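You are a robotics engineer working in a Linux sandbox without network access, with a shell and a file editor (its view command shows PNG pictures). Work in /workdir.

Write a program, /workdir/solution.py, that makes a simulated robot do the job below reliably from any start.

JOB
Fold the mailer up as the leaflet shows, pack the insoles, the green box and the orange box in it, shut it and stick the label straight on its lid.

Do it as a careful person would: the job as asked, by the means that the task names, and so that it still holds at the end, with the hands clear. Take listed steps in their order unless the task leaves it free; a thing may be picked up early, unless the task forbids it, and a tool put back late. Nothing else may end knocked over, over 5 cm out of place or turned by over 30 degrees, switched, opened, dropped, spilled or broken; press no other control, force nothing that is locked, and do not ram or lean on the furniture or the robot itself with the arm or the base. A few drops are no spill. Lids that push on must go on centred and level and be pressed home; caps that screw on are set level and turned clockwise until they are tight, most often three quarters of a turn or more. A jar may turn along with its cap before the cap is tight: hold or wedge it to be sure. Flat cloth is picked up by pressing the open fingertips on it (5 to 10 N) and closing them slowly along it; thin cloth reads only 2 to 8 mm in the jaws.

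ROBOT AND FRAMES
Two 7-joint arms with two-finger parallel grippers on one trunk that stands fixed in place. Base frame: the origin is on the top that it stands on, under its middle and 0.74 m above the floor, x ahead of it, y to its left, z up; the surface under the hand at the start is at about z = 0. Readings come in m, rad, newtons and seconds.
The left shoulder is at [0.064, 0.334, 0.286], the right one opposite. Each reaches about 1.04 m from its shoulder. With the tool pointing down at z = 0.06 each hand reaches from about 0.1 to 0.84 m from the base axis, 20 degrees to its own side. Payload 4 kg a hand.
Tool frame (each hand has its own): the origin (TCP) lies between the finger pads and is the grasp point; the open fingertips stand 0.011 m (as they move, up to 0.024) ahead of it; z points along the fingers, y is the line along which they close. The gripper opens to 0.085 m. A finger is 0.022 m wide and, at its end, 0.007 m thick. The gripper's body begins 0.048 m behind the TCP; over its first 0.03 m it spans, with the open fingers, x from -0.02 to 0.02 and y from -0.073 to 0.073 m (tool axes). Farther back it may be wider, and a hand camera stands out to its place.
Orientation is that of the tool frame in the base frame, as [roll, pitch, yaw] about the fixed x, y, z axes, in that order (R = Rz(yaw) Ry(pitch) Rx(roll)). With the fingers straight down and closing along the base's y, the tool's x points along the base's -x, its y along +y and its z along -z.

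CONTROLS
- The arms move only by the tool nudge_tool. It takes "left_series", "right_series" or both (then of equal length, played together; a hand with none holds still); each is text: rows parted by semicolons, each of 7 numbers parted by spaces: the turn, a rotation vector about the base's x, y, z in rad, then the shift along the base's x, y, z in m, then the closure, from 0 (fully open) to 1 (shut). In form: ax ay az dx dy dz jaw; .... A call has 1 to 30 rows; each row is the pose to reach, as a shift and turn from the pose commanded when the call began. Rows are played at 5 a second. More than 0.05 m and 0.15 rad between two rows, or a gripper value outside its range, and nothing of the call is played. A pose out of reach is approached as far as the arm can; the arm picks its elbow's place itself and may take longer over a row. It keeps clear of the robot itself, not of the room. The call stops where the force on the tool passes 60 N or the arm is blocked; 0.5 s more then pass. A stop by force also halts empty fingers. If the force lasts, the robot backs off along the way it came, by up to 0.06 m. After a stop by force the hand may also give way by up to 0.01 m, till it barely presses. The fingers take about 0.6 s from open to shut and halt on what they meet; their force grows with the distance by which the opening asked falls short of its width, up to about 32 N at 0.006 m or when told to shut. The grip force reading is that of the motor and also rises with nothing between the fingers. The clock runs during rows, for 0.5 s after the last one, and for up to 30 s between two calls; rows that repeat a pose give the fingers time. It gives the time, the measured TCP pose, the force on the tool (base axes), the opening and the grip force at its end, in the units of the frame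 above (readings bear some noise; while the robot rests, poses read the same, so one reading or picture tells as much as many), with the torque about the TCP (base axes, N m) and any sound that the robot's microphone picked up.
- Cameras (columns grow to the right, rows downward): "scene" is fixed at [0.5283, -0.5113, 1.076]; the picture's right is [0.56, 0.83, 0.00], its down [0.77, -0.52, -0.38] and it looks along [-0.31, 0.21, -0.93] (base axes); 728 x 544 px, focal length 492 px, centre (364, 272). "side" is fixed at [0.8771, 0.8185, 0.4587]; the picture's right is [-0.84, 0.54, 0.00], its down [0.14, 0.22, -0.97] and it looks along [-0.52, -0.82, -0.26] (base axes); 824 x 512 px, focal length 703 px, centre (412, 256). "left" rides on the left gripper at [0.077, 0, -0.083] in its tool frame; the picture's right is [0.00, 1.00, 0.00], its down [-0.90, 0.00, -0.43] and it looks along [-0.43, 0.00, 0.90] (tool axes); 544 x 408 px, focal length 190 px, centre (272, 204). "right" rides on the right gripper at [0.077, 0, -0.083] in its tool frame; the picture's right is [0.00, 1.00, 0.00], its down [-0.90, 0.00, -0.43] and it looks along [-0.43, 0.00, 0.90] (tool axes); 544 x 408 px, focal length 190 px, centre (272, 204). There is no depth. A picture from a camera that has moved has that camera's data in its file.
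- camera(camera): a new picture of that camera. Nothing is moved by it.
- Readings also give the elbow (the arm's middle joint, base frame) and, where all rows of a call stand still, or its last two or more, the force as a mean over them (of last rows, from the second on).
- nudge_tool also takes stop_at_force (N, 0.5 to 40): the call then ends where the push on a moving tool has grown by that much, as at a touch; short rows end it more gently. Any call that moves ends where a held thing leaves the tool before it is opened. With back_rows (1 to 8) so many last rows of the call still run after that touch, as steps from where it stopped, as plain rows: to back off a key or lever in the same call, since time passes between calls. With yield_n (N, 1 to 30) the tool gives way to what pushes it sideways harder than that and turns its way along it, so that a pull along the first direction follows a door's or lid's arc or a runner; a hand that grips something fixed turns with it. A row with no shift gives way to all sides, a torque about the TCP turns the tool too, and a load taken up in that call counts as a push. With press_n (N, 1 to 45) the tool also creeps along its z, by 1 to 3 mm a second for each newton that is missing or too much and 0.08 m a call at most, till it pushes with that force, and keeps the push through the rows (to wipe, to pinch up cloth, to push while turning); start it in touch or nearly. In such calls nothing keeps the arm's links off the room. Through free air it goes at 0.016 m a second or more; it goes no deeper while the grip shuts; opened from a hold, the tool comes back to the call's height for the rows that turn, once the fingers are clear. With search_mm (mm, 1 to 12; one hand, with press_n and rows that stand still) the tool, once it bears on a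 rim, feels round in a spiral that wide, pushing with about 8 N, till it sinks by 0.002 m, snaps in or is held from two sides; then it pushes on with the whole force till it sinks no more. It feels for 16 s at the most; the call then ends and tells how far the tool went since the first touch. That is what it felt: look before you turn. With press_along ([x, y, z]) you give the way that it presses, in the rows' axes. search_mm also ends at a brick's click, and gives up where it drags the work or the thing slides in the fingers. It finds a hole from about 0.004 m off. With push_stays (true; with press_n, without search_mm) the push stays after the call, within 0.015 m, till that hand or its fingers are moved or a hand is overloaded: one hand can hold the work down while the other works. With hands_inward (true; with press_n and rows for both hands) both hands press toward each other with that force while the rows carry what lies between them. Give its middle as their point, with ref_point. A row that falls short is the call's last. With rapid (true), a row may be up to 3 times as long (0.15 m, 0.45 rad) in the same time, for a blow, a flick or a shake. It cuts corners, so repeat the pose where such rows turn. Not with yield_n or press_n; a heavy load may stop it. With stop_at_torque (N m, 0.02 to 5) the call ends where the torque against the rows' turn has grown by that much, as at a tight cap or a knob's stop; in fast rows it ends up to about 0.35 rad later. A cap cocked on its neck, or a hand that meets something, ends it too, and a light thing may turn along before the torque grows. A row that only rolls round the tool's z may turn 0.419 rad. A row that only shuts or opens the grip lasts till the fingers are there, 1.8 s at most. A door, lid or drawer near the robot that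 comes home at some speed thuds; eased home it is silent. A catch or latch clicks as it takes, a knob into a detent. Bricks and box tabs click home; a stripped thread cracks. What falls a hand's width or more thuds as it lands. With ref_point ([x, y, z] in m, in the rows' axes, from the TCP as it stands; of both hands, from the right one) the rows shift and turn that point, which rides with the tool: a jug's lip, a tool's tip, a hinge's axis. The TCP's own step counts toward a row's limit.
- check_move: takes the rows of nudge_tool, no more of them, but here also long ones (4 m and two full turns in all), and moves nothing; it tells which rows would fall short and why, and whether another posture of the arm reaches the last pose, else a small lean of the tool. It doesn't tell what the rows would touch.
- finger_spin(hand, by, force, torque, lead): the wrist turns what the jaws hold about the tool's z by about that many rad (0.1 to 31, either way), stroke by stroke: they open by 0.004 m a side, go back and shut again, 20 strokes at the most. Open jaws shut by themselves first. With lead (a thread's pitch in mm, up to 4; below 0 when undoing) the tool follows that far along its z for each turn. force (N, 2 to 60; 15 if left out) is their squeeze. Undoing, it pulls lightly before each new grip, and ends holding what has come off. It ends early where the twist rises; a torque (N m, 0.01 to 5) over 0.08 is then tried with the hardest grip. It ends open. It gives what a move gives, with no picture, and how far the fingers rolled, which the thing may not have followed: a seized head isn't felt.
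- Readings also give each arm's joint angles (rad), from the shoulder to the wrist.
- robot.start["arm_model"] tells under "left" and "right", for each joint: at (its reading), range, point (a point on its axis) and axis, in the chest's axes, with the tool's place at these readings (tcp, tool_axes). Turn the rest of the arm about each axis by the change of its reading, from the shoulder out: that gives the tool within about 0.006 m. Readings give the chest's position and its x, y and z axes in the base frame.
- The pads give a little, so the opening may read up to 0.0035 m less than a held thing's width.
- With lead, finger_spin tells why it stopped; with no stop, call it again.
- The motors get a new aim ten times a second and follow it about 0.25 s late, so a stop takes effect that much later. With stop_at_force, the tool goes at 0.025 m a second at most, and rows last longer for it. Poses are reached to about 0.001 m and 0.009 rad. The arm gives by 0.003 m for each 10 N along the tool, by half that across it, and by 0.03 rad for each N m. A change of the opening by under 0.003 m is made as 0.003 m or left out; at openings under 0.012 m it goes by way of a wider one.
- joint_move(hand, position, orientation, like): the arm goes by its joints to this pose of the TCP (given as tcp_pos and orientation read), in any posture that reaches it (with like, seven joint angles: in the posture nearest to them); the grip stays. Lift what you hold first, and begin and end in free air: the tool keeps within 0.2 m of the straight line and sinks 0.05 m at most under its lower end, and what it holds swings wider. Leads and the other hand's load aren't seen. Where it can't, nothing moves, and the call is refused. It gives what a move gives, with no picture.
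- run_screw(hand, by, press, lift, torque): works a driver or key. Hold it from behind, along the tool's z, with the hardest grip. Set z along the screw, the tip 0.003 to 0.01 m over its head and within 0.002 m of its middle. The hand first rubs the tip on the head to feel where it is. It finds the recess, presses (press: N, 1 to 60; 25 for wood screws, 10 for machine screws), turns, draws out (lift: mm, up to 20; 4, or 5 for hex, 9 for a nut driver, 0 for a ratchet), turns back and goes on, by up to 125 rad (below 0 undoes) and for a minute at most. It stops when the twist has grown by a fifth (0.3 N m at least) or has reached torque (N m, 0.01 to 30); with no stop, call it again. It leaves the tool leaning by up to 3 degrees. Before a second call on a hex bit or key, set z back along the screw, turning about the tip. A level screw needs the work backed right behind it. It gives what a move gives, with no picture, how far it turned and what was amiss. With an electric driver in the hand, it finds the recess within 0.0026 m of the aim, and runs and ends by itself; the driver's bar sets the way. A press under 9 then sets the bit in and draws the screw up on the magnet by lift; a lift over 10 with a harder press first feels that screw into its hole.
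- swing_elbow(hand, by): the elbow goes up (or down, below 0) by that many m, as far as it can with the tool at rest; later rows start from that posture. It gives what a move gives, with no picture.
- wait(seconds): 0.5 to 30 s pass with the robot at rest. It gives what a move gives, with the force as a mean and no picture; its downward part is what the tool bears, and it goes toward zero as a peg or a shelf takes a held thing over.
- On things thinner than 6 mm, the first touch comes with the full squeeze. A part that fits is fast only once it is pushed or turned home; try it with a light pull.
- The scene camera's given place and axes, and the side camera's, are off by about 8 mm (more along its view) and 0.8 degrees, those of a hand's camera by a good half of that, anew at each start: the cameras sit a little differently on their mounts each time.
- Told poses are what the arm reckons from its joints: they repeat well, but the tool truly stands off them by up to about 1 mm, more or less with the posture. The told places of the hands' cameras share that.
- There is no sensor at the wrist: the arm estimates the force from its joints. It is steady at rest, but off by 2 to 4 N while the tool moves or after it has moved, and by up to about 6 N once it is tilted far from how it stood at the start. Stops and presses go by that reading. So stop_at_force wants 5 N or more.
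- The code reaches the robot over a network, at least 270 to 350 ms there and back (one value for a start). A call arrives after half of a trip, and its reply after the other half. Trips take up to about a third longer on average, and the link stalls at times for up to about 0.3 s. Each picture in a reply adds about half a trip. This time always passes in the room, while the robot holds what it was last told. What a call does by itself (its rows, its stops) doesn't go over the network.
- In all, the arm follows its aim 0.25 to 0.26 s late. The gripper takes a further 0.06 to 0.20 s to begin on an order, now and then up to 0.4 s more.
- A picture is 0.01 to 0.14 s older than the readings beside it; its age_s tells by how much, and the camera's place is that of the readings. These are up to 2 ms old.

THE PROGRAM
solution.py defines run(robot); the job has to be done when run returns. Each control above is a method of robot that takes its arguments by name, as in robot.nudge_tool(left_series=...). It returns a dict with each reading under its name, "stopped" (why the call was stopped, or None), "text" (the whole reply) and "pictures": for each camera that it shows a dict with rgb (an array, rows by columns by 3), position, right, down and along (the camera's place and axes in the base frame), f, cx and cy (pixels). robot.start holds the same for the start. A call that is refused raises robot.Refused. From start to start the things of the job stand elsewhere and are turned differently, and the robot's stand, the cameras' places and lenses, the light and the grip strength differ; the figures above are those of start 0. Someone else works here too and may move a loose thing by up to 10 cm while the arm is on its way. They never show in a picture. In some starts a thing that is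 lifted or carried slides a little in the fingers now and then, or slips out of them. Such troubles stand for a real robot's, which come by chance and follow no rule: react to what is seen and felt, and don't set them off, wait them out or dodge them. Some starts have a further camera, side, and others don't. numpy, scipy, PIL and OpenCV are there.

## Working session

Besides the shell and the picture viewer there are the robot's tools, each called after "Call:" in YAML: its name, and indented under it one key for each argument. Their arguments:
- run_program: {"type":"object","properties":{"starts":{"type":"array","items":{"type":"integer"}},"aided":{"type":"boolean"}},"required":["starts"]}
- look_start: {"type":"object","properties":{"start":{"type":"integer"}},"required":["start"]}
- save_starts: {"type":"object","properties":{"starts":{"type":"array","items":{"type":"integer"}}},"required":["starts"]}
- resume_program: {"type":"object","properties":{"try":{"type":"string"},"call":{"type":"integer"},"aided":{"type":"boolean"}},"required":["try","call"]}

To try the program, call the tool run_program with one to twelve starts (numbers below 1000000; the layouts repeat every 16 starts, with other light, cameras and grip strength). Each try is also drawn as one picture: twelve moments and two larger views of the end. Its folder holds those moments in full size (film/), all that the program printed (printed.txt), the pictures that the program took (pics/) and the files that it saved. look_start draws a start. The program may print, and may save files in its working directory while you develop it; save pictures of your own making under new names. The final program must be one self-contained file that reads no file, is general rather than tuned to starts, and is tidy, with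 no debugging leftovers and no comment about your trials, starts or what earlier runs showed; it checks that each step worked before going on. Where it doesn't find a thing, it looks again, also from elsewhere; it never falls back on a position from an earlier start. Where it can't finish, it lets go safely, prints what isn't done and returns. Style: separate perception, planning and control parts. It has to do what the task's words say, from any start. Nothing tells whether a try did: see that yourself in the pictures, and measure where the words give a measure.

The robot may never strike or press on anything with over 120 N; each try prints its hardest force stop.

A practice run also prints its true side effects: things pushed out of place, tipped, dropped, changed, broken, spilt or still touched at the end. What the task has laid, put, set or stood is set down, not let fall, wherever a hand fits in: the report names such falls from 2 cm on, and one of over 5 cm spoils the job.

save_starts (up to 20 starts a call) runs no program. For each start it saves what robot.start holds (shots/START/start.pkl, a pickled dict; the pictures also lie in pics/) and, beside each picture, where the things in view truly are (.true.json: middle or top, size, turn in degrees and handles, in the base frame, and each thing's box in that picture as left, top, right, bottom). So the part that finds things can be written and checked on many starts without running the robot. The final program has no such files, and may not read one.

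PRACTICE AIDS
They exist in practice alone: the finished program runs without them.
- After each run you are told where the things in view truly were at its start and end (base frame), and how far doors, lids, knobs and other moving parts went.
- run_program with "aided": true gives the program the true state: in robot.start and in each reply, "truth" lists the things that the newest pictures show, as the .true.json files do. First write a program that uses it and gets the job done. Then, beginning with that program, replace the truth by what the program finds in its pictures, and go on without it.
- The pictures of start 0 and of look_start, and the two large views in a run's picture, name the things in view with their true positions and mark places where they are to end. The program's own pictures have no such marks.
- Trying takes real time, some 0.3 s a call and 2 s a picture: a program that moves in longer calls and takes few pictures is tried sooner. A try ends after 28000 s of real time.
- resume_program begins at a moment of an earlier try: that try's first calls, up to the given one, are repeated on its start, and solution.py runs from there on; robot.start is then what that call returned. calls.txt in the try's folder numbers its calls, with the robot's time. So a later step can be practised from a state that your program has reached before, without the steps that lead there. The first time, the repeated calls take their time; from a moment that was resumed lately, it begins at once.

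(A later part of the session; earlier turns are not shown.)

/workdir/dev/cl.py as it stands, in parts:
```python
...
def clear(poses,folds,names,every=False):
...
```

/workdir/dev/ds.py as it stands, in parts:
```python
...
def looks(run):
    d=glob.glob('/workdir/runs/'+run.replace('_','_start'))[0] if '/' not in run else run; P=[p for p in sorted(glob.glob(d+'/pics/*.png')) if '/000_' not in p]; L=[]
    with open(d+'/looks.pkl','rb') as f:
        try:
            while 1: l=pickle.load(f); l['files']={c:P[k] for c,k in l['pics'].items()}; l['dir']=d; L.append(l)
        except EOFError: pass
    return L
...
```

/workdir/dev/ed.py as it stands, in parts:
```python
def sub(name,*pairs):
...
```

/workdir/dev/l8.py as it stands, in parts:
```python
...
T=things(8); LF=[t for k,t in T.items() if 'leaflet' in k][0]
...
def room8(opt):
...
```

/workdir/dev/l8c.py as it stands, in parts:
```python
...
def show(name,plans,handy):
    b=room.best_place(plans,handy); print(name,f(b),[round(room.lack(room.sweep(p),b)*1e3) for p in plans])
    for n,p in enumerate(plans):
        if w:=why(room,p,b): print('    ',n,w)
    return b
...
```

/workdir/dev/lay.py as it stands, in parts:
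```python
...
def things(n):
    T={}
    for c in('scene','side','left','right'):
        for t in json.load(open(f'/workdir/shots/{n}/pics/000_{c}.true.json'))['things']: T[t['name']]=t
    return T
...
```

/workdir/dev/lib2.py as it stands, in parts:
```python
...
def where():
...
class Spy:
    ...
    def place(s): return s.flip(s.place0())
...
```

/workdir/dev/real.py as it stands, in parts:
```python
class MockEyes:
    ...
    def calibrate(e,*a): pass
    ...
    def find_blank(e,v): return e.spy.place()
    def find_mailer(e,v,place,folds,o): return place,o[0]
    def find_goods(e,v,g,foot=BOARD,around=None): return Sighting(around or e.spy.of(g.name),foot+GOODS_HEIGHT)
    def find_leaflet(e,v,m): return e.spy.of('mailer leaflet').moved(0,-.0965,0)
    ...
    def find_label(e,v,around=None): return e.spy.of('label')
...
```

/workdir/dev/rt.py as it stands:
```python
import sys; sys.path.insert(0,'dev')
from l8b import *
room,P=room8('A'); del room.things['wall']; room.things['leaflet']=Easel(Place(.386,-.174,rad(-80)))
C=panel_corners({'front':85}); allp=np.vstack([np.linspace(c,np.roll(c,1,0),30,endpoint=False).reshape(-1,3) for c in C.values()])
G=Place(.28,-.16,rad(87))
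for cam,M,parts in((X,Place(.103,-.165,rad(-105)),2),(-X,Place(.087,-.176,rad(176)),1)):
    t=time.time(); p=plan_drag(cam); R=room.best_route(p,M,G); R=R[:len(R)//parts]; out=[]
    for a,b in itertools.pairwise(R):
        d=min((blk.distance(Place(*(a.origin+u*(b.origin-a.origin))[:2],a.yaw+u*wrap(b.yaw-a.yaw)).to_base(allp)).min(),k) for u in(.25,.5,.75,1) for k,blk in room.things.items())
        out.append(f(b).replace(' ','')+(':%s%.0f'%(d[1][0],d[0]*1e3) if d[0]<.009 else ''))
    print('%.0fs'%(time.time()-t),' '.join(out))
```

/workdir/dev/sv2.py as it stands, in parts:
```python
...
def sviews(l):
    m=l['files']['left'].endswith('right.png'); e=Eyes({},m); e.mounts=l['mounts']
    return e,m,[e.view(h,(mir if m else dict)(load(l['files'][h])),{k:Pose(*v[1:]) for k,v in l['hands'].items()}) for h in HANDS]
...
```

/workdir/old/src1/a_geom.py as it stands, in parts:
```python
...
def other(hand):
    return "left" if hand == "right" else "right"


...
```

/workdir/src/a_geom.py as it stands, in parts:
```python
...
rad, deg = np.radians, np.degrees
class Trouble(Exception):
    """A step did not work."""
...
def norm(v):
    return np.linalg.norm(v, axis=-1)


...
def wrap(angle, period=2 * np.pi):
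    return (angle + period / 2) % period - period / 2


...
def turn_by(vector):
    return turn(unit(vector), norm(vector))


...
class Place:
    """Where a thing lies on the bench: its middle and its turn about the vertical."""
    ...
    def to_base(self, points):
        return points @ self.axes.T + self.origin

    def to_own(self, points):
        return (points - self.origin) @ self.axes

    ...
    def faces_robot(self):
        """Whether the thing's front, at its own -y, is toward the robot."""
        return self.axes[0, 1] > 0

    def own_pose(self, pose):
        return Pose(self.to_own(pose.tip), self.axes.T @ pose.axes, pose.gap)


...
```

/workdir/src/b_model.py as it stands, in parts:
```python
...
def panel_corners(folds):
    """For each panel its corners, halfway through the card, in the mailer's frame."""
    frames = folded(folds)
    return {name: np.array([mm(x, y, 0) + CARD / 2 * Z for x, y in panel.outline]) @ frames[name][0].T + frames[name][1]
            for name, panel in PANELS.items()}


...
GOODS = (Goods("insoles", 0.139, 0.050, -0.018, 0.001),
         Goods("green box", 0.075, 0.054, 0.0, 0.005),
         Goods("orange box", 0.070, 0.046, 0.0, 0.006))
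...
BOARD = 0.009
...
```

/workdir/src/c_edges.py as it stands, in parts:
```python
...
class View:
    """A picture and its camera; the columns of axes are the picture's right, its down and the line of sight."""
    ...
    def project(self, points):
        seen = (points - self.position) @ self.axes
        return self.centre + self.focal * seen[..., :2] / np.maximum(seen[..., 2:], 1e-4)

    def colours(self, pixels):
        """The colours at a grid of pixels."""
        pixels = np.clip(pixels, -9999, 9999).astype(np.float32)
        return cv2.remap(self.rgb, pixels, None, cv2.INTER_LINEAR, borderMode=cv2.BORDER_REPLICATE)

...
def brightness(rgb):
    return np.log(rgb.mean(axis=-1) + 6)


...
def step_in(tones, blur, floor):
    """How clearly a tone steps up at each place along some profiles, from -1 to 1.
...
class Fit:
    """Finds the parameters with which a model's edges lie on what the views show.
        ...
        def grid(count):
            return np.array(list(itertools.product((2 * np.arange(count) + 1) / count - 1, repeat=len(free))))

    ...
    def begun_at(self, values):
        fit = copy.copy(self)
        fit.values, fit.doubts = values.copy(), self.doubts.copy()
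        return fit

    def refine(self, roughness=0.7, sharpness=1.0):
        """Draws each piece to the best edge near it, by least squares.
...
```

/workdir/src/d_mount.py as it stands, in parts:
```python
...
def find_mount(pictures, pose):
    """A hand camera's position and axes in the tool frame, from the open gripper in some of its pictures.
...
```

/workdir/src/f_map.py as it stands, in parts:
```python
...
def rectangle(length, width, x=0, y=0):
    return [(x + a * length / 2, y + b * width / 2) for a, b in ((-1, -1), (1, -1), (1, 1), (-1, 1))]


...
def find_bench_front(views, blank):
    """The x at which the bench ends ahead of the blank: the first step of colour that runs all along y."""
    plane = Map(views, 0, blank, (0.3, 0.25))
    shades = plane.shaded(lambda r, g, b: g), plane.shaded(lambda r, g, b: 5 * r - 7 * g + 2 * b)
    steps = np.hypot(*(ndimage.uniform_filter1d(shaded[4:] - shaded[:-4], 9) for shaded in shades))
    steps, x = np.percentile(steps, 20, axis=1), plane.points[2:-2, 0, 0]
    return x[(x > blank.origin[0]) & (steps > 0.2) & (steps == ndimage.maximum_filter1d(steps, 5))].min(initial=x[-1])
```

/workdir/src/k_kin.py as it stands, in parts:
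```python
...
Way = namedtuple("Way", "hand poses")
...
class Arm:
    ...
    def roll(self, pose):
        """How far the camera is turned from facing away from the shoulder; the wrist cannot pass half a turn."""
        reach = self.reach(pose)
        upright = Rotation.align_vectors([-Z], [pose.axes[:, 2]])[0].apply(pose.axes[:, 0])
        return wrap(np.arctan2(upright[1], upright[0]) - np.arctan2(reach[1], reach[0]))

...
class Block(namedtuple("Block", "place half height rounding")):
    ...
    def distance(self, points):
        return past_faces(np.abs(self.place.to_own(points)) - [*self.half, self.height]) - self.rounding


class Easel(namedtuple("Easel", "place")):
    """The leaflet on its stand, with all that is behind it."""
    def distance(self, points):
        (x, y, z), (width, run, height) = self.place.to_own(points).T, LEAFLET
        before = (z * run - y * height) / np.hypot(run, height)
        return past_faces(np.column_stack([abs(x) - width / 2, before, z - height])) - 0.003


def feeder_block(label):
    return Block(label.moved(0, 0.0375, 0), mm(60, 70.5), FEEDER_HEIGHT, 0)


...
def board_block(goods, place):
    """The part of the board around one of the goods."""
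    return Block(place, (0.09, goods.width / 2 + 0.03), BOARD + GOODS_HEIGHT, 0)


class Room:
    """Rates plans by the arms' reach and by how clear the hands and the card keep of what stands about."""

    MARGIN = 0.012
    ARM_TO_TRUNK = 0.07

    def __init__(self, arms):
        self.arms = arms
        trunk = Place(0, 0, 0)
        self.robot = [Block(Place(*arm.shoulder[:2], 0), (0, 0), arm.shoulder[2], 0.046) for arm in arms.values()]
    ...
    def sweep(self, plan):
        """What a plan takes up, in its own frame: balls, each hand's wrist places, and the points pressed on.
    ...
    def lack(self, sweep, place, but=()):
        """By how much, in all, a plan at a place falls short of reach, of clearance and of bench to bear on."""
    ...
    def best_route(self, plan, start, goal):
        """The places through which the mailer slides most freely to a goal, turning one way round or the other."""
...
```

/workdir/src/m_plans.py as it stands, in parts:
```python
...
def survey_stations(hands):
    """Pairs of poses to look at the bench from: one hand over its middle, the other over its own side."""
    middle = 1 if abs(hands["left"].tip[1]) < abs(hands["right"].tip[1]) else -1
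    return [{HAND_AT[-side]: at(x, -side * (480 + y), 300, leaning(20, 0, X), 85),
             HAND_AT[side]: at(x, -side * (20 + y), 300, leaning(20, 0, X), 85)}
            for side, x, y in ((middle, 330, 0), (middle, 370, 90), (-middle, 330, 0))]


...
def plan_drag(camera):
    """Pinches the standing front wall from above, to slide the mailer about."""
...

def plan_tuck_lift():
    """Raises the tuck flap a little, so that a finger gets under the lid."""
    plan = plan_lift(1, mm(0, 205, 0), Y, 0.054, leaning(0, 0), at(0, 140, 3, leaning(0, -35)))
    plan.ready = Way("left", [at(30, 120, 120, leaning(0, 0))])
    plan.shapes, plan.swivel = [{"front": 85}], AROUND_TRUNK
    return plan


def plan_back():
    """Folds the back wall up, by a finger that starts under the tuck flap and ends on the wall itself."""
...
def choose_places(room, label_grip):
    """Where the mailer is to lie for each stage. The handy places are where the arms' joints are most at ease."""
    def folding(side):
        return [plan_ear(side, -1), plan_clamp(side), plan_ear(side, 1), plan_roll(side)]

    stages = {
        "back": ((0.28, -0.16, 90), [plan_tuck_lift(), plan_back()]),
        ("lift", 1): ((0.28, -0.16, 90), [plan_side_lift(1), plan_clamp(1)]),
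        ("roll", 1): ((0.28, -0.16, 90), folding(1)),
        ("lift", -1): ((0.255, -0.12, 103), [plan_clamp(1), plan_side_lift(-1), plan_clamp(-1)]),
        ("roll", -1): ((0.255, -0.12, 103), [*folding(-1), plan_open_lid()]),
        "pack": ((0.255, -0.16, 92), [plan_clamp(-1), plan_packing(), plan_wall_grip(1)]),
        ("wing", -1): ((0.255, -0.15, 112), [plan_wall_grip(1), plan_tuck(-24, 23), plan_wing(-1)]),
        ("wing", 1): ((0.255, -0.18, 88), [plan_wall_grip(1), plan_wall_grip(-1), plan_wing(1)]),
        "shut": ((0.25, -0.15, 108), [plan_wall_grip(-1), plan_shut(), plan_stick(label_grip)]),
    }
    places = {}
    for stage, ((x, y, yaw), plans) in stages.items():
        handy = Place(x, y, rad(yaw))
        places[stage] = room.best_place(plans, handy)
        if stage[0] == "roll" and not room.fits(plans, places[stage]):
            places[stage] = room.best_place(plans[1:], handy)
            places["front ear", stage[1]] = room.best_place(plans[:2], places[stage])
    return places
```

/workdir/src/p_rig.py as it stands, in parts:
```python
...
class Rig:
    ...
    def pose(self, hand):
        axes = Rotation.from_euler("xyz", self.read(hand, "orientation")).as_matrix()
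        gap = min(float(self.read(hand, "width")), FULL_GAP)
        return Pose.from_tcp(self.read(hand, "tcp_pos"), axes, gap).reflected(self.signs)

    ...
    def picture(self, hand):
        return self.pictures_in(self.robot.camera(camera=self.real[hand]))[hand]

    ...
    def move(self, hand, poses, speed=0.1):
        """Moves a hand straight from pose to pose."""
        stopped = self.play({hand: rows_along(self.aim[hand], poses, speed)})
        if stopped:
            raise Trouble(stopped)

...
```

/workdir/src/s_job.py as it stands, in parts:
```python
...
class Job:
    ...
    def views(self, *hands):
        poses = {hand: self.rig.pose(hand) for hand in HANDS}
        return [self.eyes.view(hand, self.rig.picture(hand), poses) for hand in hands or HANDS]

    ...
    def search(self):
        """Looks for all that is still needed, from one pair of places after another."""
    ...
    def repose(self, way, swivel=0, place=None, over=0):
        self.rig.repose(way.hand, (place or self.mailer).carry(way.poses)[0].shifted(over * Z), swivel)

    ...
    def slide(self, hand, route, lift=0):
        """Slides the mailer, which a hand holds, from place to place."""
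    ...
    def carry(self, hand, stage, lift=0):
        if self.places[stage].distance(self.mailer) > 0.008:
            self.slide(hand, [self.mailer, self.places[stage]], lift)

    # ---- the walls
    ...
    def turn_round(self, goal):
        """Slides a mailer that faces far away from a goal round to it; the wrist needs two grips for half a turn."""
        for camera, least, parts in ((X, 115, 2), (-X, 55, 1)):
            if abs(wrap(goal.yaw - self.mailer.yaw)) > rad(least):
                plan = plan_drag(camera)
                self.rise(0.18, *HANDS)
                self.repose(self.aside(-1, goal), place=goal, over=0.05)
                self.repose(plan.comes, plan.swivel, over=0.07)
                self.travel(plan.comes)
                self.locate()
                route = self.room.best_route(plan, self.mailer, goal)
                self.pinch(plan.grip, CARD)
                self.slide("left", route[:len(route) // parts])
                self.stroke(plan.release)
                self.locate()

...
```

```bash
cd /workdir && cat dev/ed.py dev/l8b.py dev/l8.py dev/b.py; cat dev/real.py | head -120
```

```text
def sub(name,*pairs):
    import glob
    p=name if '/' in name else glob.glob(f'/workdir/src/{name}_*.py')[0]; s=open(p).read()
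    for a,b in zip(pairs[::2],pairs[1::2]):
        if '...<' in a:
            a0,a1=a.split('...<'); i=s.index(a0); j=s.index(a1,i+len(a0)) if a1 else len(s); s=s[:i]+b+s[j:]
        else:
            assert a in s,('missing',a); s=s.replace(a,b)
    open(p,'w').write(s)
import sys; sys.path.insert(0,'dev')
from l8 import *
def why(room,plan,place):
    out=[]
    for nm,way in vars(plan).items():
        if isinstance(way,Way):
            worst={}
            for i,p in enumerate(place.carry(way.poses)):
                if not isinstance(p,Pose): continue
                b=hand_balls(p)
                for k,blk in [*enumerate(room.robot),*room.things.items()]:
                    d=blk.distance(b[:,:3])-b[:,3]
                    if d.min()<min(.010,worst.get(k,(1,))[0]): worst[k]=(d.min(),i,d.argmin())
                r=norm(room.arms[way.hand].reach(p))-.25
                if r<min(.004,worst.get('reach',(1,))[0]): worst['reach']=(r,i,0)
            out+=[f'{way.hand[0]}.{nm}[{i}] {k} b{j} {d*1e3:.0f}' for k,(d,i,j) in worst.items()]
    return out
if __name__=='__main__':
    room,P=room8('A'); bp=room.best_place
    def spy(plans,handy):
        b=bp(plans,handy); print(f(b),[round(room.lack(room.sweep(p),b)*1e3) for p in plans])
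        for n,p in enumerate(plans):
            if w:=why(room,p,b): print('    ',n,w)
        return b
    room.best_place=spy; choose_places(room)
import sys; sys.path.insert(0,'dev')
from pl import *
from scipy import optimize
import pl
T=things(8); LF=[t for k,t in T.items() if 'leaflet' in k][0]
class Wedge:
    def __init__(s,place,half,run,h): s.place,s.half,s.run,s.h=place,half,run,h
    def distance(s,P):
        u,v,z=s.place.to_own(P).T; L=np.hypot(s.run,s.h)
        o=np.column_stack([(z*s.run-u*s.h)/L,z-s.h,abs(v)-s.half])
        return norm(np.maximum(o,0))+np.minimum(o.max(1),0)
def room8(opt):
    room,P=room_of(8); room.bench_front=0.62
    lp=Place(*LF['centre'][:2],rad(LF['yaw']+90)); d=min(LF['size'][:2]); w=max(LF['size'][:2])
    if lp.axes[0,0]<0: lp=lp.moved(0,0,np.pi)
    room.things['leaflet']=Wedge(lp.moved(-d/2,0,0),w/2,0.17,LF['size'][2])
    room.things['wall']=Block(Place(0.9,0,0),(0.2,2),2,0)
    if opt=='A':
        for k,b in room.things.items():
            p=Place(b.place.origin[0],-b.place.origin[1],-b.place.yaw)
            if isinstance(b,Wedge): b.place=p
            else: room.things[k]=b._replace(place=p)
    if opt=='B': room.arms={'left':room.arms['right'],'right':room.arms['left']}
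    return room,P
if __name__=='__main__':
  print(LF)
  for opt in sys.argv[1:]:
    room,P=room8(opt)
    def spy(plans,handy):
        S=[room.sweep(p) for p in plans]; c=lambda p:norm([room.lack(s,p) for s in S])
        yaws=range(20,180,15) if opt in'AC' else range(-180,1,15)
        G=sorted(((c(p),i,p) for i,p in enumerate(Place(x,y,rad(a)) for x in np.arange(.06,.56,.04) for y in np.arange(-.44,.45,.04) for a in yaws)))
        out=[]
        for _,_,p in G[:150]:
            if all(p.distance(q)>.14 for q in out) and len(out)<3:
                r=optimize.minimize(lambda v:c(Place(v[0],v[1],v[2]*4)),[*p.origin[:2],p.yaw/4],method='Nelder-Mead',options=dict(xatol=1e-3,fatol=1e-4)).x
                out.append(Place(r[0],r[1],r[2]*4))
        print(opt,' | '.join(f(p)+' '+','.join('%.0f'%(room.lack(s,p)*1e3) for s in S) for p in out),flush=True)
    room.best_place=spy; choose_places(room)
import json,sys,glob,pickle,subprocess,os
os.chdir('/workdir'); out=''.join(open(f).read() for f in sorted(glob.glob('src/[a-y]_*.py')))+open('dev/model.py').read()
res='RESUME_N=0; RESUME=None\n'; tail=''; st='0'
for a in sys.argv[1:]:
    if a[0]=='@':
        r,n=a[1:].split(':'); d=glob.glob(f'runs/{r}*' if '_' not in r else f'runs/{r}')[0]; S={}; st=str(int(d.split('start')[1])%16)
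        with open(d+'/states.pkl','rb') as f:
            try:
                while 1: k,v=pickle.load(f); S[k]=v
            except EOFError: pass
        res=f'RESUME_N={n}; RESUME={pickle.dumps(S[int(n)])!r}\n'
        L=[l for l in map(json.loads,open(d+'/log.jsonl')) if l['n']<=int(n) and 'left_width' in l][-1]
        res+='RESUME_J=%r\n'%{h:L[h+'_joint angles'] for h in('left','right')}
    elif '=' in a: tail+=a+'\n'
    elif a.isdigit(): st=a
    else: tail+=open(f'dev/{a}.py').read()
open('solution.py','w').write(out+res+open('dev/lib2.py').read()+tail)
os.system(f'python3 dev/mock.py {st} 2>&1 | tail -40 | cut -c1-200; date')
class MockEyes:
    def __init__(e,s): e.spy=s; e.mounts={}
    def calibrate(e,*a): pass
    def view(e,*a): pass
    def find_blank(e,v): return e.spy.place()
    def find_mailer(e,v,place,folds,o): return place,o[0]
    def find_goods(e,v,g,foot=BOARD,around=None): return Sighting(around or e.spy.of(g.name),foot+GOODS_HEIGHT)
    def find_leaflet(e,v,m): return e.spy.of('mailer leaflet').moved(0,-.0965,0)
    def lies_in_mailer(e,*a): return True
    def find_label(e,v,around=None): return e.spy.of('label')
    def find_stuck_label(e,v,m): return m
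    def find_held_label(e,v,h,g): return g
TN={'front':'front wall','back':'back wall','lid':'lid','tuck':'tuck flap'}
for _s,_a in((1,'right '),(-1,'left ')): TN.update({('front ear',_s):_a+'front ear',('back ear',_s):_a+'back ear',('wing',_s):_a+'lid wing',('outer',_s):_a+'outer wall',('top',_s):_a+'wall top',('inner',_s):_a+'inner wall'})
def watch(s,j):
    views,fm,cf,fg,fl,fh,fs=j.views,j.eyes.find_mailer,j.eyes.card.fit,j.eyes.find_goods,j.eyes.find_label,j.eyes.find_held_label,j.eyes.find_stuck_label; fits=[]
    def w_views(*hands):
        hands=hands or HANDS; s.look=dict(n=s.n,tag=s.tag,pics={h:s.npic+k for k,h in enumerate(hands)},hands=freeze({h:j.rig.pose(h) for h in HANDS}),mounts=j.eyes.mounts); return views(*hands)
    def log(kind,**k):
        with open('looks.pkl','ab') as f: pickle.dump(dict(s.look,kind=kind,truth=s.truth,fresh=s.fresh,place=freeze(s.place()) if 'mailer' in s.truth else None,**freeze(k)),f)
    def w_cf(*a,**k): f=cf(*a,**k); fits.append(f); return f
    def w_fm(v,place,folds,o):
        fits.clear(); ch=o[0]; p,A=fm(v,place,folds,o); log('mailer',prior=place,folds=dict(folds),changes=ch,result=p,angles=A); sup=max(f.support for f in fits); s.sups.append(sup); bad=sup<.46; msg=''
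        if p and 'mailer' in s.fresh:
            T=s.place(); e=vec(*T.to_own(p.origin)[:2]*1e3,deg(wrap(p.yaw-T.yaw))); s.errs.append(e); bad|=abs(e).max()>2.5; msg+=' err %.1f,%.1f,%.1f'%tuple(e)
            for n,a in A.items():
                n=(n[0],-n[1]) if j.rig.mirrored and isinstance(n,tuple) else n; t=s.truth.get('mailer '+TN[n],{})
                if t.get('name') in s.fresh and abs(t['now']-a)>(6 if n=='lid' else 14): bad=True; msg+=f" {ABBR[TN[n]]}{a:.0f}/{t['now']:.0f}"
        if bad: print('  LOOK',s.n,s.tag,' '.join('%.2f:%.0f'%(f.support,f.score) for f in fits)+msg)
        return p,A
    def w_fg(v,g,*a): r=fg(v,g,*a); log(g.name,result=r,args=list(a)); return r
    def w_fl(v,*a): r=fl(v,*a); log('label',result=r); return r
    def w_fh(v,h,g):
        r=fh(v,h,g); log('held',result=r)
        if r: print('  held %.1f,%.1f,%.1f'%(*(r.tip-g.tip)[:2]*1e3,deg(turn_between(g.axes,r.axes)[2])),end='')
        return r
    def w_fs(v,m):
        r=fs(v,m); log('stuck',result=r)
        if r: print('  stuck %.1f,%.1f,%.1f'%(*m.to_own(r.origin)[:2]*1e3,deg(wrap(r.yaw-m.yaw,np.pi))))
        return r
    j.views,j.eyes.find_mailer,j.eyes.card.fit,j.eyes.find_goods,j.eyes.find_label,j.eyes.find_held_label,j.eyes.find_stuck_label=w_views,w_fm,w_cf,w_fg,w_fl,w_fh,w_fs
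FROM,TO=0,99; DO=None
def run(robot):
    global find_bench_front
    s=Spy(robot); s.start.setdefault('pictures',{}); su=Job.set_up; s.errs=[]; s.sups=[]
    def set_up(j,rig):
        su(j,rig); vars(j).pop('views',0)
        if s.mock: j.eyes=MockEyes(s)
        else: watch(s,j)
    Job.set_up=set_up; j=Job(s)
    if s.mock: find_bench_front=lambda v,M:0.305 if M.origin[0]<0.16 else 0.36; sys.stdout=sys.stderr
    s.attach(j)
    if RESUME and not s.mock: j.eyes.calibrate=lambda *a:None
    if DO: exec(DO)
    for k,(name,step) in list(enumerate(j.steps()))[FROM:TO+1]:
        if not j.attempt(name,step): print('GAVE UP'); break
        print(f'{k}:{s.n}',end=' ')
    if j.rig.mirrored: print({str(k):'%.0f,%.0f,%.0f'%(*p.origin[:2]*1e3,deg(p.yaw)) for k,p in [*j.places.items(),*[('leaflet',b.place) for k,b in j.room.things.items() if k=='leaflet']]}.values())
    s.save(); print(s.brief())
    if not s.mock: print('minsup %.2f'%min(s.sups,default=0),'maxerr',abs(np.array(s.errs)).max(0).round(1) if s.errs else '')
```

```bash
cd /workdir && cp -r src src_bak5 && cat > /tmp/e.py <<'E'
from ed import sub
sub('c','''    def begun_at(self, values):...<    def refine''','''    def rivals(self, count, *search):
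        """Copies of the fit, begun at the best values of a search."""
        fits = []
        for values in self.search(*search)[:count]:
            fits.append(copy.copy(self))
            fits[-1].values, fits[-1].doubts = values, self.doubts.copy()
        return fits

''')
sub('d','''    fit = Fit([View...<''','''    rough = Fit([View(picture, position, axes) for picture in pictures],
                lambda values: (pieces - position - values[:3]) @ turn_by(values[3:]) + position,
                lambda colours, _: step_in(brightness(colours), 1.0, 0.25), np.zeros(6), [0.0065] * 3 + [0.005] * 3)
    fits = rough.rivals(12, [0, 1, 2], 7, 13, 45, 3)
    for fit in 2 * fits:
        fit.refine(roughness=0, sharpness=0.3)
    fit = max(fits, key=lambda fit: fit.score)
    return (position + fit.values[:3], turn_by(fit.values[3:]) @ axes) if fit.support > 0.48 else None
''')
sub('e','''        fits = [rough.begun_at(values) for values in rough.search([0, 1, 2], *((8, 13, 40) if widely else (2, 9, 24)))[:4]]
''','''        fits = rough.rivals(4, [0, 1, 2], *((8, 13, 40) if widely else (2, 9, 24)))
''')
sub('h','''        fits = [rough.begun_at(values) for values in rough.search([0, 1, 2], 8, 13, 40)[:4]]
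''','''        fits = rough.rivals(4, [0, 1, 2], 8, 13, 40)
''','fit.support > 0.38 else','fit.support > 0.33 else',
'''from one more picture with its gripper open."""''','''from one more picture with its gripper open, and tells whether that worked."""''',
'''        self.mounts[hand] = find_mount(self.open_pictures[hand], pose)
''','''        self.mounts[hand] = find_mount(self.open_pictures[hand], pose) or self.mounts.get(hand)
        return self.mounts[hand] is not None
''')
sub('s','''    def search(self):...<    # ---- moves in''','''    def search(self):
        """Looks for all that is still needed, from one pair of places after another."""
        found = {"mailer": None}
        for stations in survey_stations(self.rig.aim):
            if all([self.take_station(hand, pose) for hand, pose in stations.items()]):
                found = {name: seen or found.get(name) for name, seen in self.look_around(self.views()).items()}
            missing = [name for name, seen in found.items() if not seen]
            if not missing:
                return self.note(found)
        raise Trouble("not found: " + ", ".join(missing))

    def take_station(self, hand, pose):
        self.rig.repose(hand, pose)
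        self.rig.move(hand, [pose])
        return self.eyes.calibrate(hand, self.rig.picture(hand), self.rig.pose(hand))

    def look_around(self, views):
        """The things by their names, with None for those that the views do not show."""
        if self.folds:
            mailer, _ = self.eyes.find_mailer(views, self.mailer, self.folds, [{}])
        elif mailer := self.eyes.find_blank(views):
            self.room.bench_front = np.inf if mailer.faces_robot() else find_bench_front(views, mailer)
            if mailer.faces_robot() and (leaflet := self.eyes.find_leaflet(views, mailer)):
                self.room.things["leaflet"] = Easel(leaflet)
        return {"mailer": mailer, "label": self.label if self.peeled else self.eyes.find_label(views),
                **{goods.name: self.eyes.find_goods(views, goods) for goods in GOODS if goods not in self.packed}}

    def note(self, found):
        self.mailer, self.label = found["mailer"], found["label"]
        self.goods = {goods: found[goods.name] for goods in GOODS if goods.name in found}
        self.room.things["feeder"] = feeder_block(self.label)
        for goods, seen in self.goods.items():
            self.room.things.setdefault(goods.name, board_block(goods, seen.place))

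''')
sub('k','''        for folds in getattr(plan, "shapes", []):...<        balls = np.vstack(balls)''','''        count, radius = (16, 0.002) if hasattr(plan, "slides") else (4, -self.MARGIN / 2)
        for folds in getattr(plan, "shapes", []):
            for corners in panel_corners(folds).values():
                rim = np.linspace(corners, np.roll(corners, 1, axis=0), count, endpoint=False).reshape(-1, 3)
                balls.append(np.column_stack([rim, np.full(len(rim), radius)]))
''','''        sweep, steps = self.sweep(plan), 0.015 * np.arange(-10, 11)
''','''        sweep, steps = self.sweep(plan), 0.012 * np.arange(-13, 14)
''','''            yaws = start.yaw + np.linspace(0, angle, int(10 * abs(angle)) + 2)
''','''            yaws = start.yaw + np.pad(np.linspace(0, angle, int(15 * abs(angle)) + 2), 2, mode="edge")
''','''                totals = costs + norm(nexts[:, None] - ends) ** 2
''','''                strides = norm(nexts[:, None] - ends)
                totals = costs + strides ** 2 + (strides / 0.2) ** 4
''','[30 * self.lack','[60 * self.lack')
E
PYTHONPATH=dev python3 /tmp/e.py; grep -n doubts src/*; sed -i 's/def calibrate(e,\*a): pass/def calibrate(e,*a): return True/; s/j.eyes.calibrate=lambda \*a:None/j.eyes.calibrate=lambda *a:True/' dev/real.py; python3 dev/rt.py
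```

```text
src/c_edges.py:142:        self.values, self.doubts = self.expected.copy(), self.spreads.copy()
src/c_edges.py:171:            fits[-1].values, fits[-1].doubts = values, self.doubts.copy()
src/c_edges.py:193:        self.doubts[free] = self.spreads[free] * np.sqrt(np.diag(np.linalg.inv(stiffness)))
38s 96,-175,-105:f3 84,-186,-105 84,-186,-105 84,-186,-109 84,-186,-113 84,-186,-116 84,-186,-120 84,-186,-124 84,-186,-128 84,-186,-132 84,-175,-136 84,-175,-139 84,-175,-143 84,-162,-147 84,-162,-151 84,-162,-155 84,-162,-158 84,-162,-162 84,-162,-166 96,-162,-170 108,-162,-174 108,-162,-178 108,-162,179 108,-162,175
10s 88,-168,176:g9 88,-168,176 88,-168,176 99,-168,172 111,-168,169 124,-168,165 136,-168,161 148,-168,157 160,-168,154 160,-180,150 172,-180,146 172,-192,143 184,-192,139 196,-192,135 208,-204,131 220,-204,128 231,-204,124 244,-204,120 256,-204,117 279,-204,113 292,-204,109 304,-204,106 304,-192,102 304,-180,98:f0 304,-180,94:f4 292,-180,91:i7 279,-180,87:i8 279,-180,87:i8 279,-168,87:f9 280,-160,87:f6
```

```bash
cd /workdir && cat > /tmp/e.py <<'E'
from ed import sub
sub('c','self.values, self.doubts = self.expected.copy(), self.spreads.copy()','self.values = self.expected.copy()',
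'fits[-1].values, fits[-1].doubts = values, self.doubts.copy()','fits[-1].values = values',
'''        self.doubts[free] = self.spreads[free] * np.sqrt(np.diag(np.linalg.inv(stiffness)))
''','')
E
PYTHONPATH=dev python3 /tmp/e.py; cat dev/pl.py; cat runs/077_start780008/printed.txt; python3 - <<'E'
import sys; sys.path.insert(0,'/workdir/dev')
import os; os.chdir('/workdir')
from l8 import *
for k,t in T.items():
    if not k.startswith('mailer ') or 'leaflet' in k: print(k,{a:b for a,b in t.items() if a in('centre','size','yaw','top')})
E
```

```text
import glob,sys,time,pickle; sys.path.insert(0,'dev'); from lay import things
exec(''.join(open(f).read() for f in sorted(glob.glob('src/[a-n]_*.py'))))
f=lambda p:'%4.0f,%4.0f,%3.0f'%(p.origin[0]*1e3,p.origin[1]*1e3,deg(p.yaw))
def room_of(n):
    s=pickle.load(open(f'shots/{n}/start.pkl','rb')); T=things(n); P=lambda k:Place(*T[k]['centre'][:2],rad(T[k]['yaw']))
    room=Room({h:Arm(s['arm_model'][h],vec(*s['chest position'])) for h in HANDS})
    room.things['feeder']=feeder_block(P('label'))
    for g in GOODS:
        if g.name in T: room.things[g.name]=board_block(g,P(g.name))
    room.bench_front=P('mailer').to_base(np.vstack(list(panel_corners({}).values())))[:,0].max()
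    room.bench_front=.305 if n in(1,15) else .36
    return room,P
if __name__=='__main__':
  for n in map(int,sys.argv[1:]):
    room,P=room_of(n); t=time.time(); bp=room.best_place; out=[]
    def spy(plans,handy):
        b=bp(plans,handy); L=[room.lack(room.sweep(p),b)*1e3 for p in plans]; out.append(f(b)+('!%d:%.0f'%(np.argmax(L),max(L)) if max(L)>1 else '')); return b
    room.best_place=spy; pp=room.best_plan(PP:=plans_peel(P('label')),P('label'),['feeder']); choose_places(room,pp.held); out.append('peel%d'%[p is pp for p in PP].index(True)); print(n,'|'.join(out),'%.0fs'%(time.time()-t))
  LOOK 20 lift_edge:worker_comes 0.42:41 0.42:41 err 0.1,-0.2,0.2
  LOOK 23 hold:hold 0.42:21 0.41:21 err 0.5,0.4,0.2
  LOOK 32 rise 0.46:60 0.31:43 0.44:60 err -0.7,-1.3,0.1
0:32   LOOK 38 turn_round:comes 0.45:59 0.45:59 err 0.3,-1.2,-0.1
  LOOK 43 turn_round:release 0.45:56 0.45:55 err 1.2,-0.1,-0.0
  LOOK 49 turn_round:comes 0.43:53 0.43:53 err 0.6,-1.5,-0.2
  LOOK 55 turn_round:release 0.14:11 0.44:62 err 0.2,0.6,0.1
While trying to fold the back wall up: the mailer has moved
  LOOK 69 search 0.44:75 0.44:75 err 0.2,1.4,0.0
  LOOK 73 bring:comes 0.45:74 0.45:74 err -0.1,1.0,0.1
While trying to fold the back wall up: the mailer has moved
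GAVE UP
dict_values(['280,-160,87', '280,-182,86', '318,-281,104', '288,-279,120', '255,-120,103', '255,-120,102', '279,-187,88', '255,-160,110', '247,-156,107', '230,-257,88', '218,-152,114', '385,-174,-80'])
[84] t361 M(297,186,82) F84 Ef+-28 Ef--29
minsup 0.42 maxerr [1.2 1.5 0.2]
mailer {'centre': [0.103, 0.165, 0.002], 'size': [0.186, 0.098, 0.003], 'yaw': -75.0}
insoles {'centre': [0.259, 0.509, 0.017], 'size': [0.139, 0.05, 0.016], 'yaw': -102.0}
green box {'centre': [0.18, 0.526, 0.017], 'size': [0.075, 0.054, 0.016], 'yaw': -102.0}
orange box {'centre': [0.097, 0.544, 0.017], 'size': [0.07, 0.046, 0.016], 'yaw': -102.0}
label {'centre': [0.152, -0.126, 0.075], 'size': [0.1, 0.066, 0.0], 'yaw': -65.0}
mailer leaflet {'centre': [0.482, 0.157, 0.133], 'size': [0.42, 0.193, 0.265], 'yaw': -100.0}
label feeder {'centre': [0.197, -0.105, 0.038], 'size': [0.12, 0.118, 0.075], 'yaw': -65.0}
work t-shirt {'centre': [0.353, 0.832, 0.048]}
```

```bash
cd /workdir && cat > dev/rt2.py <<'E'
import sys; sys.path.insert(0,'dev')
from l8b import *
room,P=room8('A'); del room.things['wall']; room.things['leaflet']=Easel(Place(.386,-.174,rad(-80)))
def px(p): return np.int32(np.stack([450-p[...,1]*1000-150,600-p[...,0]*1000],-1))
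def base():
    g=np.stack(np.meshgrid((600-np.arange(760))/1e3,(300-np.arange(900))/1e3,[.002],indexing='ij'),-1).reshape(-1,3)
    im=np.full((760,900,3),255,np.uint8)
    for b in [*room.things.values(),*room.robot]: im[(b.distance(g)<0).reshape(760,900)]=170
    return im
def show(im,p,c,folds={'front':85}):
    for C in panel_corners(folds).values(): cv2.polylines(im,[px(p.to_base(C))],True,c,1,cv2.LINE_AA)
if __name__=='__main__':
    a,b=base(),base()
    for (x,y,w),c in zip([(103,-165,-105),(208,-204,131)],[(255,0,0),(0,0,255)]): show(a,Place(x/1e3,y/1e3,rad(w)),c)
    for (x,y,w),c in zip([(304,-186,100),(280,-160,87)],[(255,0,0),(0,0,255)]): show(b,Place(x/1e3,y/1e3,rad(w)),c)
    cv2.imwrite('v/a.png',np.hstack([a,b]))
E
python3 dev/rt2.py
```

```text
(no output)
```

View /workdir/v/a.png

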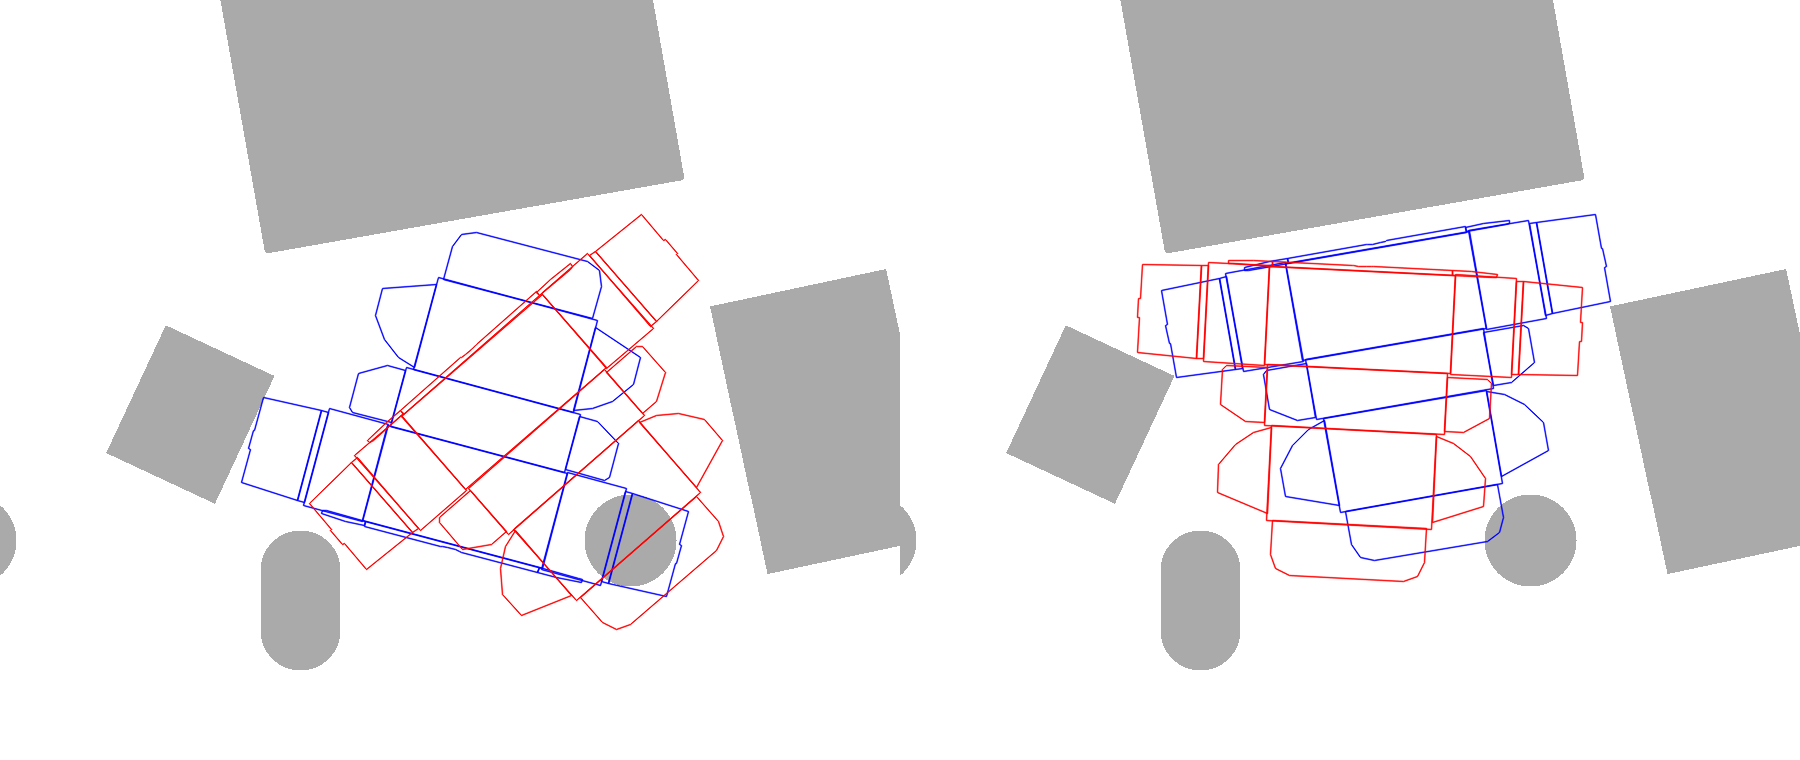

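```bash
cd /workdir && cat > /tmp/e.py <<'E'
from ed import sub
sub('k','''    def best_route(self, plan, start, goal):...<''','''    def route(self, plan, start, goal):
        """The places through which the mailer slides to a goal: straight there if there is room,
        else by the freest way, turning one way round or the other."""
        sweep, short = self.sweep(plan), wrap(goal.yaw - start.yaw)
        courses = [np.array([(*start.origin[:2], start.yaw), (*goal.origin[:2], start.yaw + angle)])
                   for angle in (short, short - np.copysign(2 * np.pi, short)) if abs(angle) < 4]
        lacks = [self.lack(sweep, Place(*stop)) for stop in spaced(courses[0], 0.005)]
        if max(lacks) < max(lacks[0], lacks[-1], self.MARGIN / 2) + 0.002:
            course = courses[0]
        else:
            _, course = min((self.eased(sweep, course, 0.016, 9) for course in courses), key=lambda option: option[0])
            _, course = self.eased(sweep, course, 0.004, 5)
        return [Place(*stop) for stop in spaced(course, 0.018)]

    def eased(self, sweep, course, step, count):
        """The cost and the stops of the freest course whose stops lie within so many steps of a given one's."""
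        shifts = step * np.array(list(itertools.product(*[range(-count, count + 1)] * 2, [0])))
        swerves = norm(shifts[:, None] - shifts)
        swerves = np.where(swerves < 1.5 * step, swerves ** 2, np.inf)
        middle = len(shifts) // 2
        costs, courses = np.where(shifts.any(axis=1), np.inf, 0), [[course[0]]] * len(shifts)
        for stop in np.pad(spaced(course, step), ((3, 3), (0, 0)), mode="edge"):
            totals = costs + swerves
            courses = [courses[k] + [stop + shift] for k, shift in zip(totals.argmin(axis=1), shifts)]
            costs = totals.min(axis=1) + [2000 * step * self.lack(sweep, Place(*each[-1])) ** 2 for each in courses]
        return costs[middle], np.array(courses[middle])
''','''class Room:
''','''def spaced(course, step):
    """Stops (x, y, yaw) along a course, such that the mailer's rim goes about a step from one to the next."""
    gone = np.cumsum([0, *norm(np.diff(course, axis=0) * [1, 1, 0.22])])
    marks = np.linspace(0, gone[-1], int(gone[-1] / step) + 2)
    return np.column_stack([np.interp(marks, gone, values) for values in course.T])


class Room:
''')
sub('s','self.room.best_route(','self.room.route(','''            self.slide(hand, [self.mailer, self.places[stage]], lift)
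''','''            plan = plan_slide(Way(hand, [self.mailer.own_pose(self.rig.aim[hand])]), self.folds)
            self.slide(hand, self.room.route(plan, self.mailer, self.places[stage]), lift)
''')
sub('m','''def plan_tuck_lift():''','''def plan_slide(grip, folds):
    """The room that the mailer takes while a hand slides it."""
    return SimpleNamespace(grip=grip, shapes=[folds], slides=True)


def plan_tuck_lift():''','[plan_tuck_lift(), plan_back()]','[plan_drag(-X), plan_tuck_lift(), plan_back()]')
sub('dev/real.py','''        if s.mock: j.eyes=MockEyes(s)
''','''        rt=j.room.route; es=j.room.eased; used=[]
        def route(plan,a,b):
            used.clear(); R=rt(plan,a,b)
            if used:
                C=np.vstack([np.linspace(c,np.roll(c,1,0),30).reshape(-1,3) for c in panel_corners(plan.shapes[0]).values()]); f=lambda p:'%.0f,%.0f,%.0f'%(*p.origin[:2]*1e3,deg(p.yaw))
                def gaps(R):
                    K=np.array([(*p.origin[:2],p.yaw) for p in R]); K[:,2]=np.unwrap(K[:,2]); D={k:min(B.distance(Place(*q).to_base(C)).min() for q in spaced(K,.002)) for k,B in j.room.things.items()}
                    return ' '.join('%s%.0f'%(k[0],d*1e3) for k,d in D.items() if d<.012)
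                print('  ROUTE',f(a),f(b),len(R),'ends',gaps([a,a]),'/',gaps([b,b]),'straight',gaps([a,b]),'eased',gaps(R))
            return R
        j.room.route=route; j.room.eased=lambda *a:used.append(1) or es(*a)
        if s.mock: j.eyes=MockEyes(s)
''')
E
PYTHONPATH=dev python3 /tmp/e.py; time python3 dev/b.py real 8
```

```text
JOINT left lift_edge:lift j 4 0.02 j6 0.17
0:31   ROUTE 103,-165,-105 258,-175,81 50 ends f0 / l11 straight l-17 f-18 i-5 g-5 eased l11 f0 i2
  ROUTE 130,-159,162 258,-175,81 27 ends  / l11 straight l11 f-21 eased l11 f7 i2
1:76 NEAR mailer leaflet left hold:hold 0.006 row 4 5 pt 270 299
  ROUTE 278,-176,86 318,-281,103 13 ends i12 / i-10 straight i-24 eased f7 i-10
NEAR mailer leaflet right crease:bend 0.004 row 9 13 pt 276 299
NEAR mailer leaflet right crease:relax 0.001 row 6 7 pt 278 299
NEAR label right roll_wall:roll.comes 0.006 row 4 6 pt 56 299
2:139 NEAR mailer leaflet left crease:relax 0.006 row 6 7 pt 290 299
NEAR mailer leaflet left crease:bend 0.004 row 2 13 pt 276 299
3:194 4:211 5:228 6:245 NEAR mailer leaflet left crease:relax 0.008 row 4 6 pt 290 299
7:272 NEAR mailer leaflet right crease:relax 0.005 row 5 6 pt 298 299
8:288 9:304 NEAR mailer leaflet right stick_label:release -0.002 row 13 16 pt 298 299
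10:326 11:328 dict_values(['258,-175,81', '278,-176,86', '318,-281,103', '295,-289,117', '255,-120,103', '255,-120,103', '280,-187,88', '255,-160,108', '249,-150,106', '234,-253,88', '222,-151,114', '
[328] t645 M(103,165,-75) 
mock ok, t 645
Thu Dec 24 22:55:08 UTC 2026
real	1m3.041s
user	1m3.075s
sys	0m0.143s
```

```bash
cd /workdir && cat > dev/bd.py <<'E'
import sys; sys.path.insert(0,'dev')
from sv2 import *
ims=[]
for r in sys.argv[1:]:
    l=[l for l in looks(r) if l['kind']=='label' and len(l['files'])==2][0]; e,m,V=sviews(l); T=l['truth']
    P=lambda k:Place(*T[k]['centre'][:2],rad(T[k]['yaw'])); c=P('green box')
    g=np.stack(np.meshgrid(np.arange(-200,200)/1e3,np.arange(-150,150)/1e3,[BOARD],indexing='ij'),-1)[:,:,0][...,[1,0,2]]
    v=min(V,key=lambda v:norm(v.position-c.origin)); im=np.uint8(255*(v.colours(v.project(c.to_base(g)))[...,::-1]/255)**.7).copy()
    for G_ in GOODS:
        b=board_block(G_,P(G_.name)); R=c.to_own(b.place.to_base(np.array([(x,y,0) for x,y in rectangle(2*b.half[0],2*b.half[1])])))
        cv2.polylines(im,[np.int32(R[:,:2]*1e3+[150,200])],True,(255,255,0))
    ims.append(im)
grid(ims,len(ims))
E
python3 dev/bd.py 077_780008 076_88 074_720001 074_740005 074_760009
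```

```text
Traceback (most recent call last):
  File "/workdir/dev/bd.py", line 10, in <module>
    b=board_block(G_,P(G_.name)); R=c.to_own(b.place.to_base(np.array([(x,y,0) for x,y in rectangle(2*b.half[0],2*b.half[1])])))
      ^^^^^^^^^^^
NameError: name 'board_block' is not defined
```

View /workdir/v/a.png

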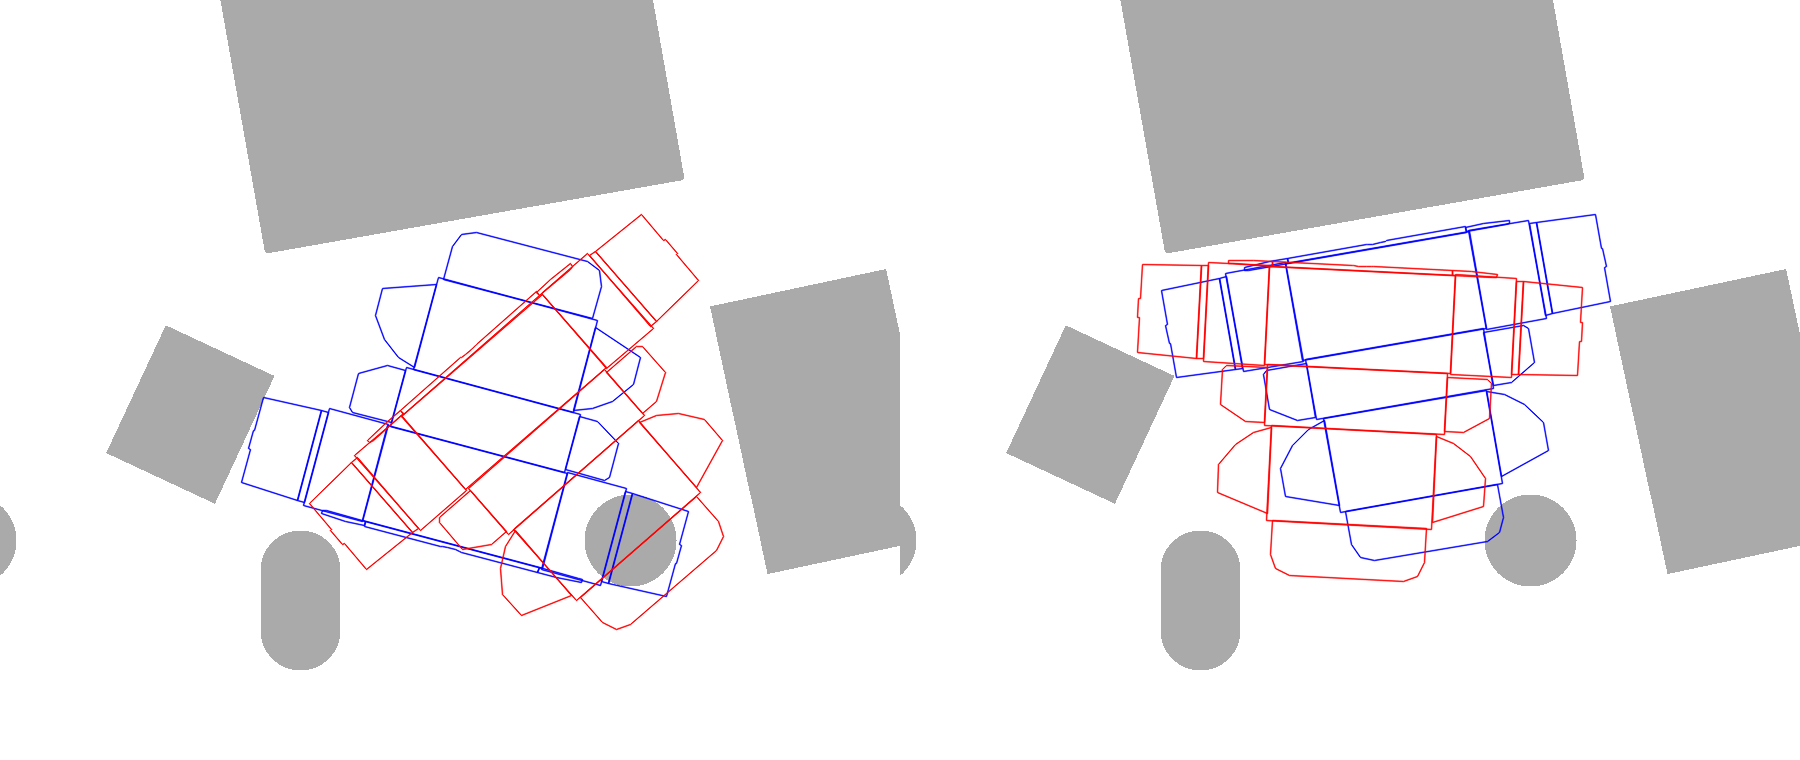

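```bash
cd /workdir && sed -i "s/^ims=\[\]/globals().update(code('a-m')); ims=[]/" dev/bd.py && python3 dev/bd.py 077_780008 076_88 074_720001 074_740005 074_760009
```

```text
(no output)
```

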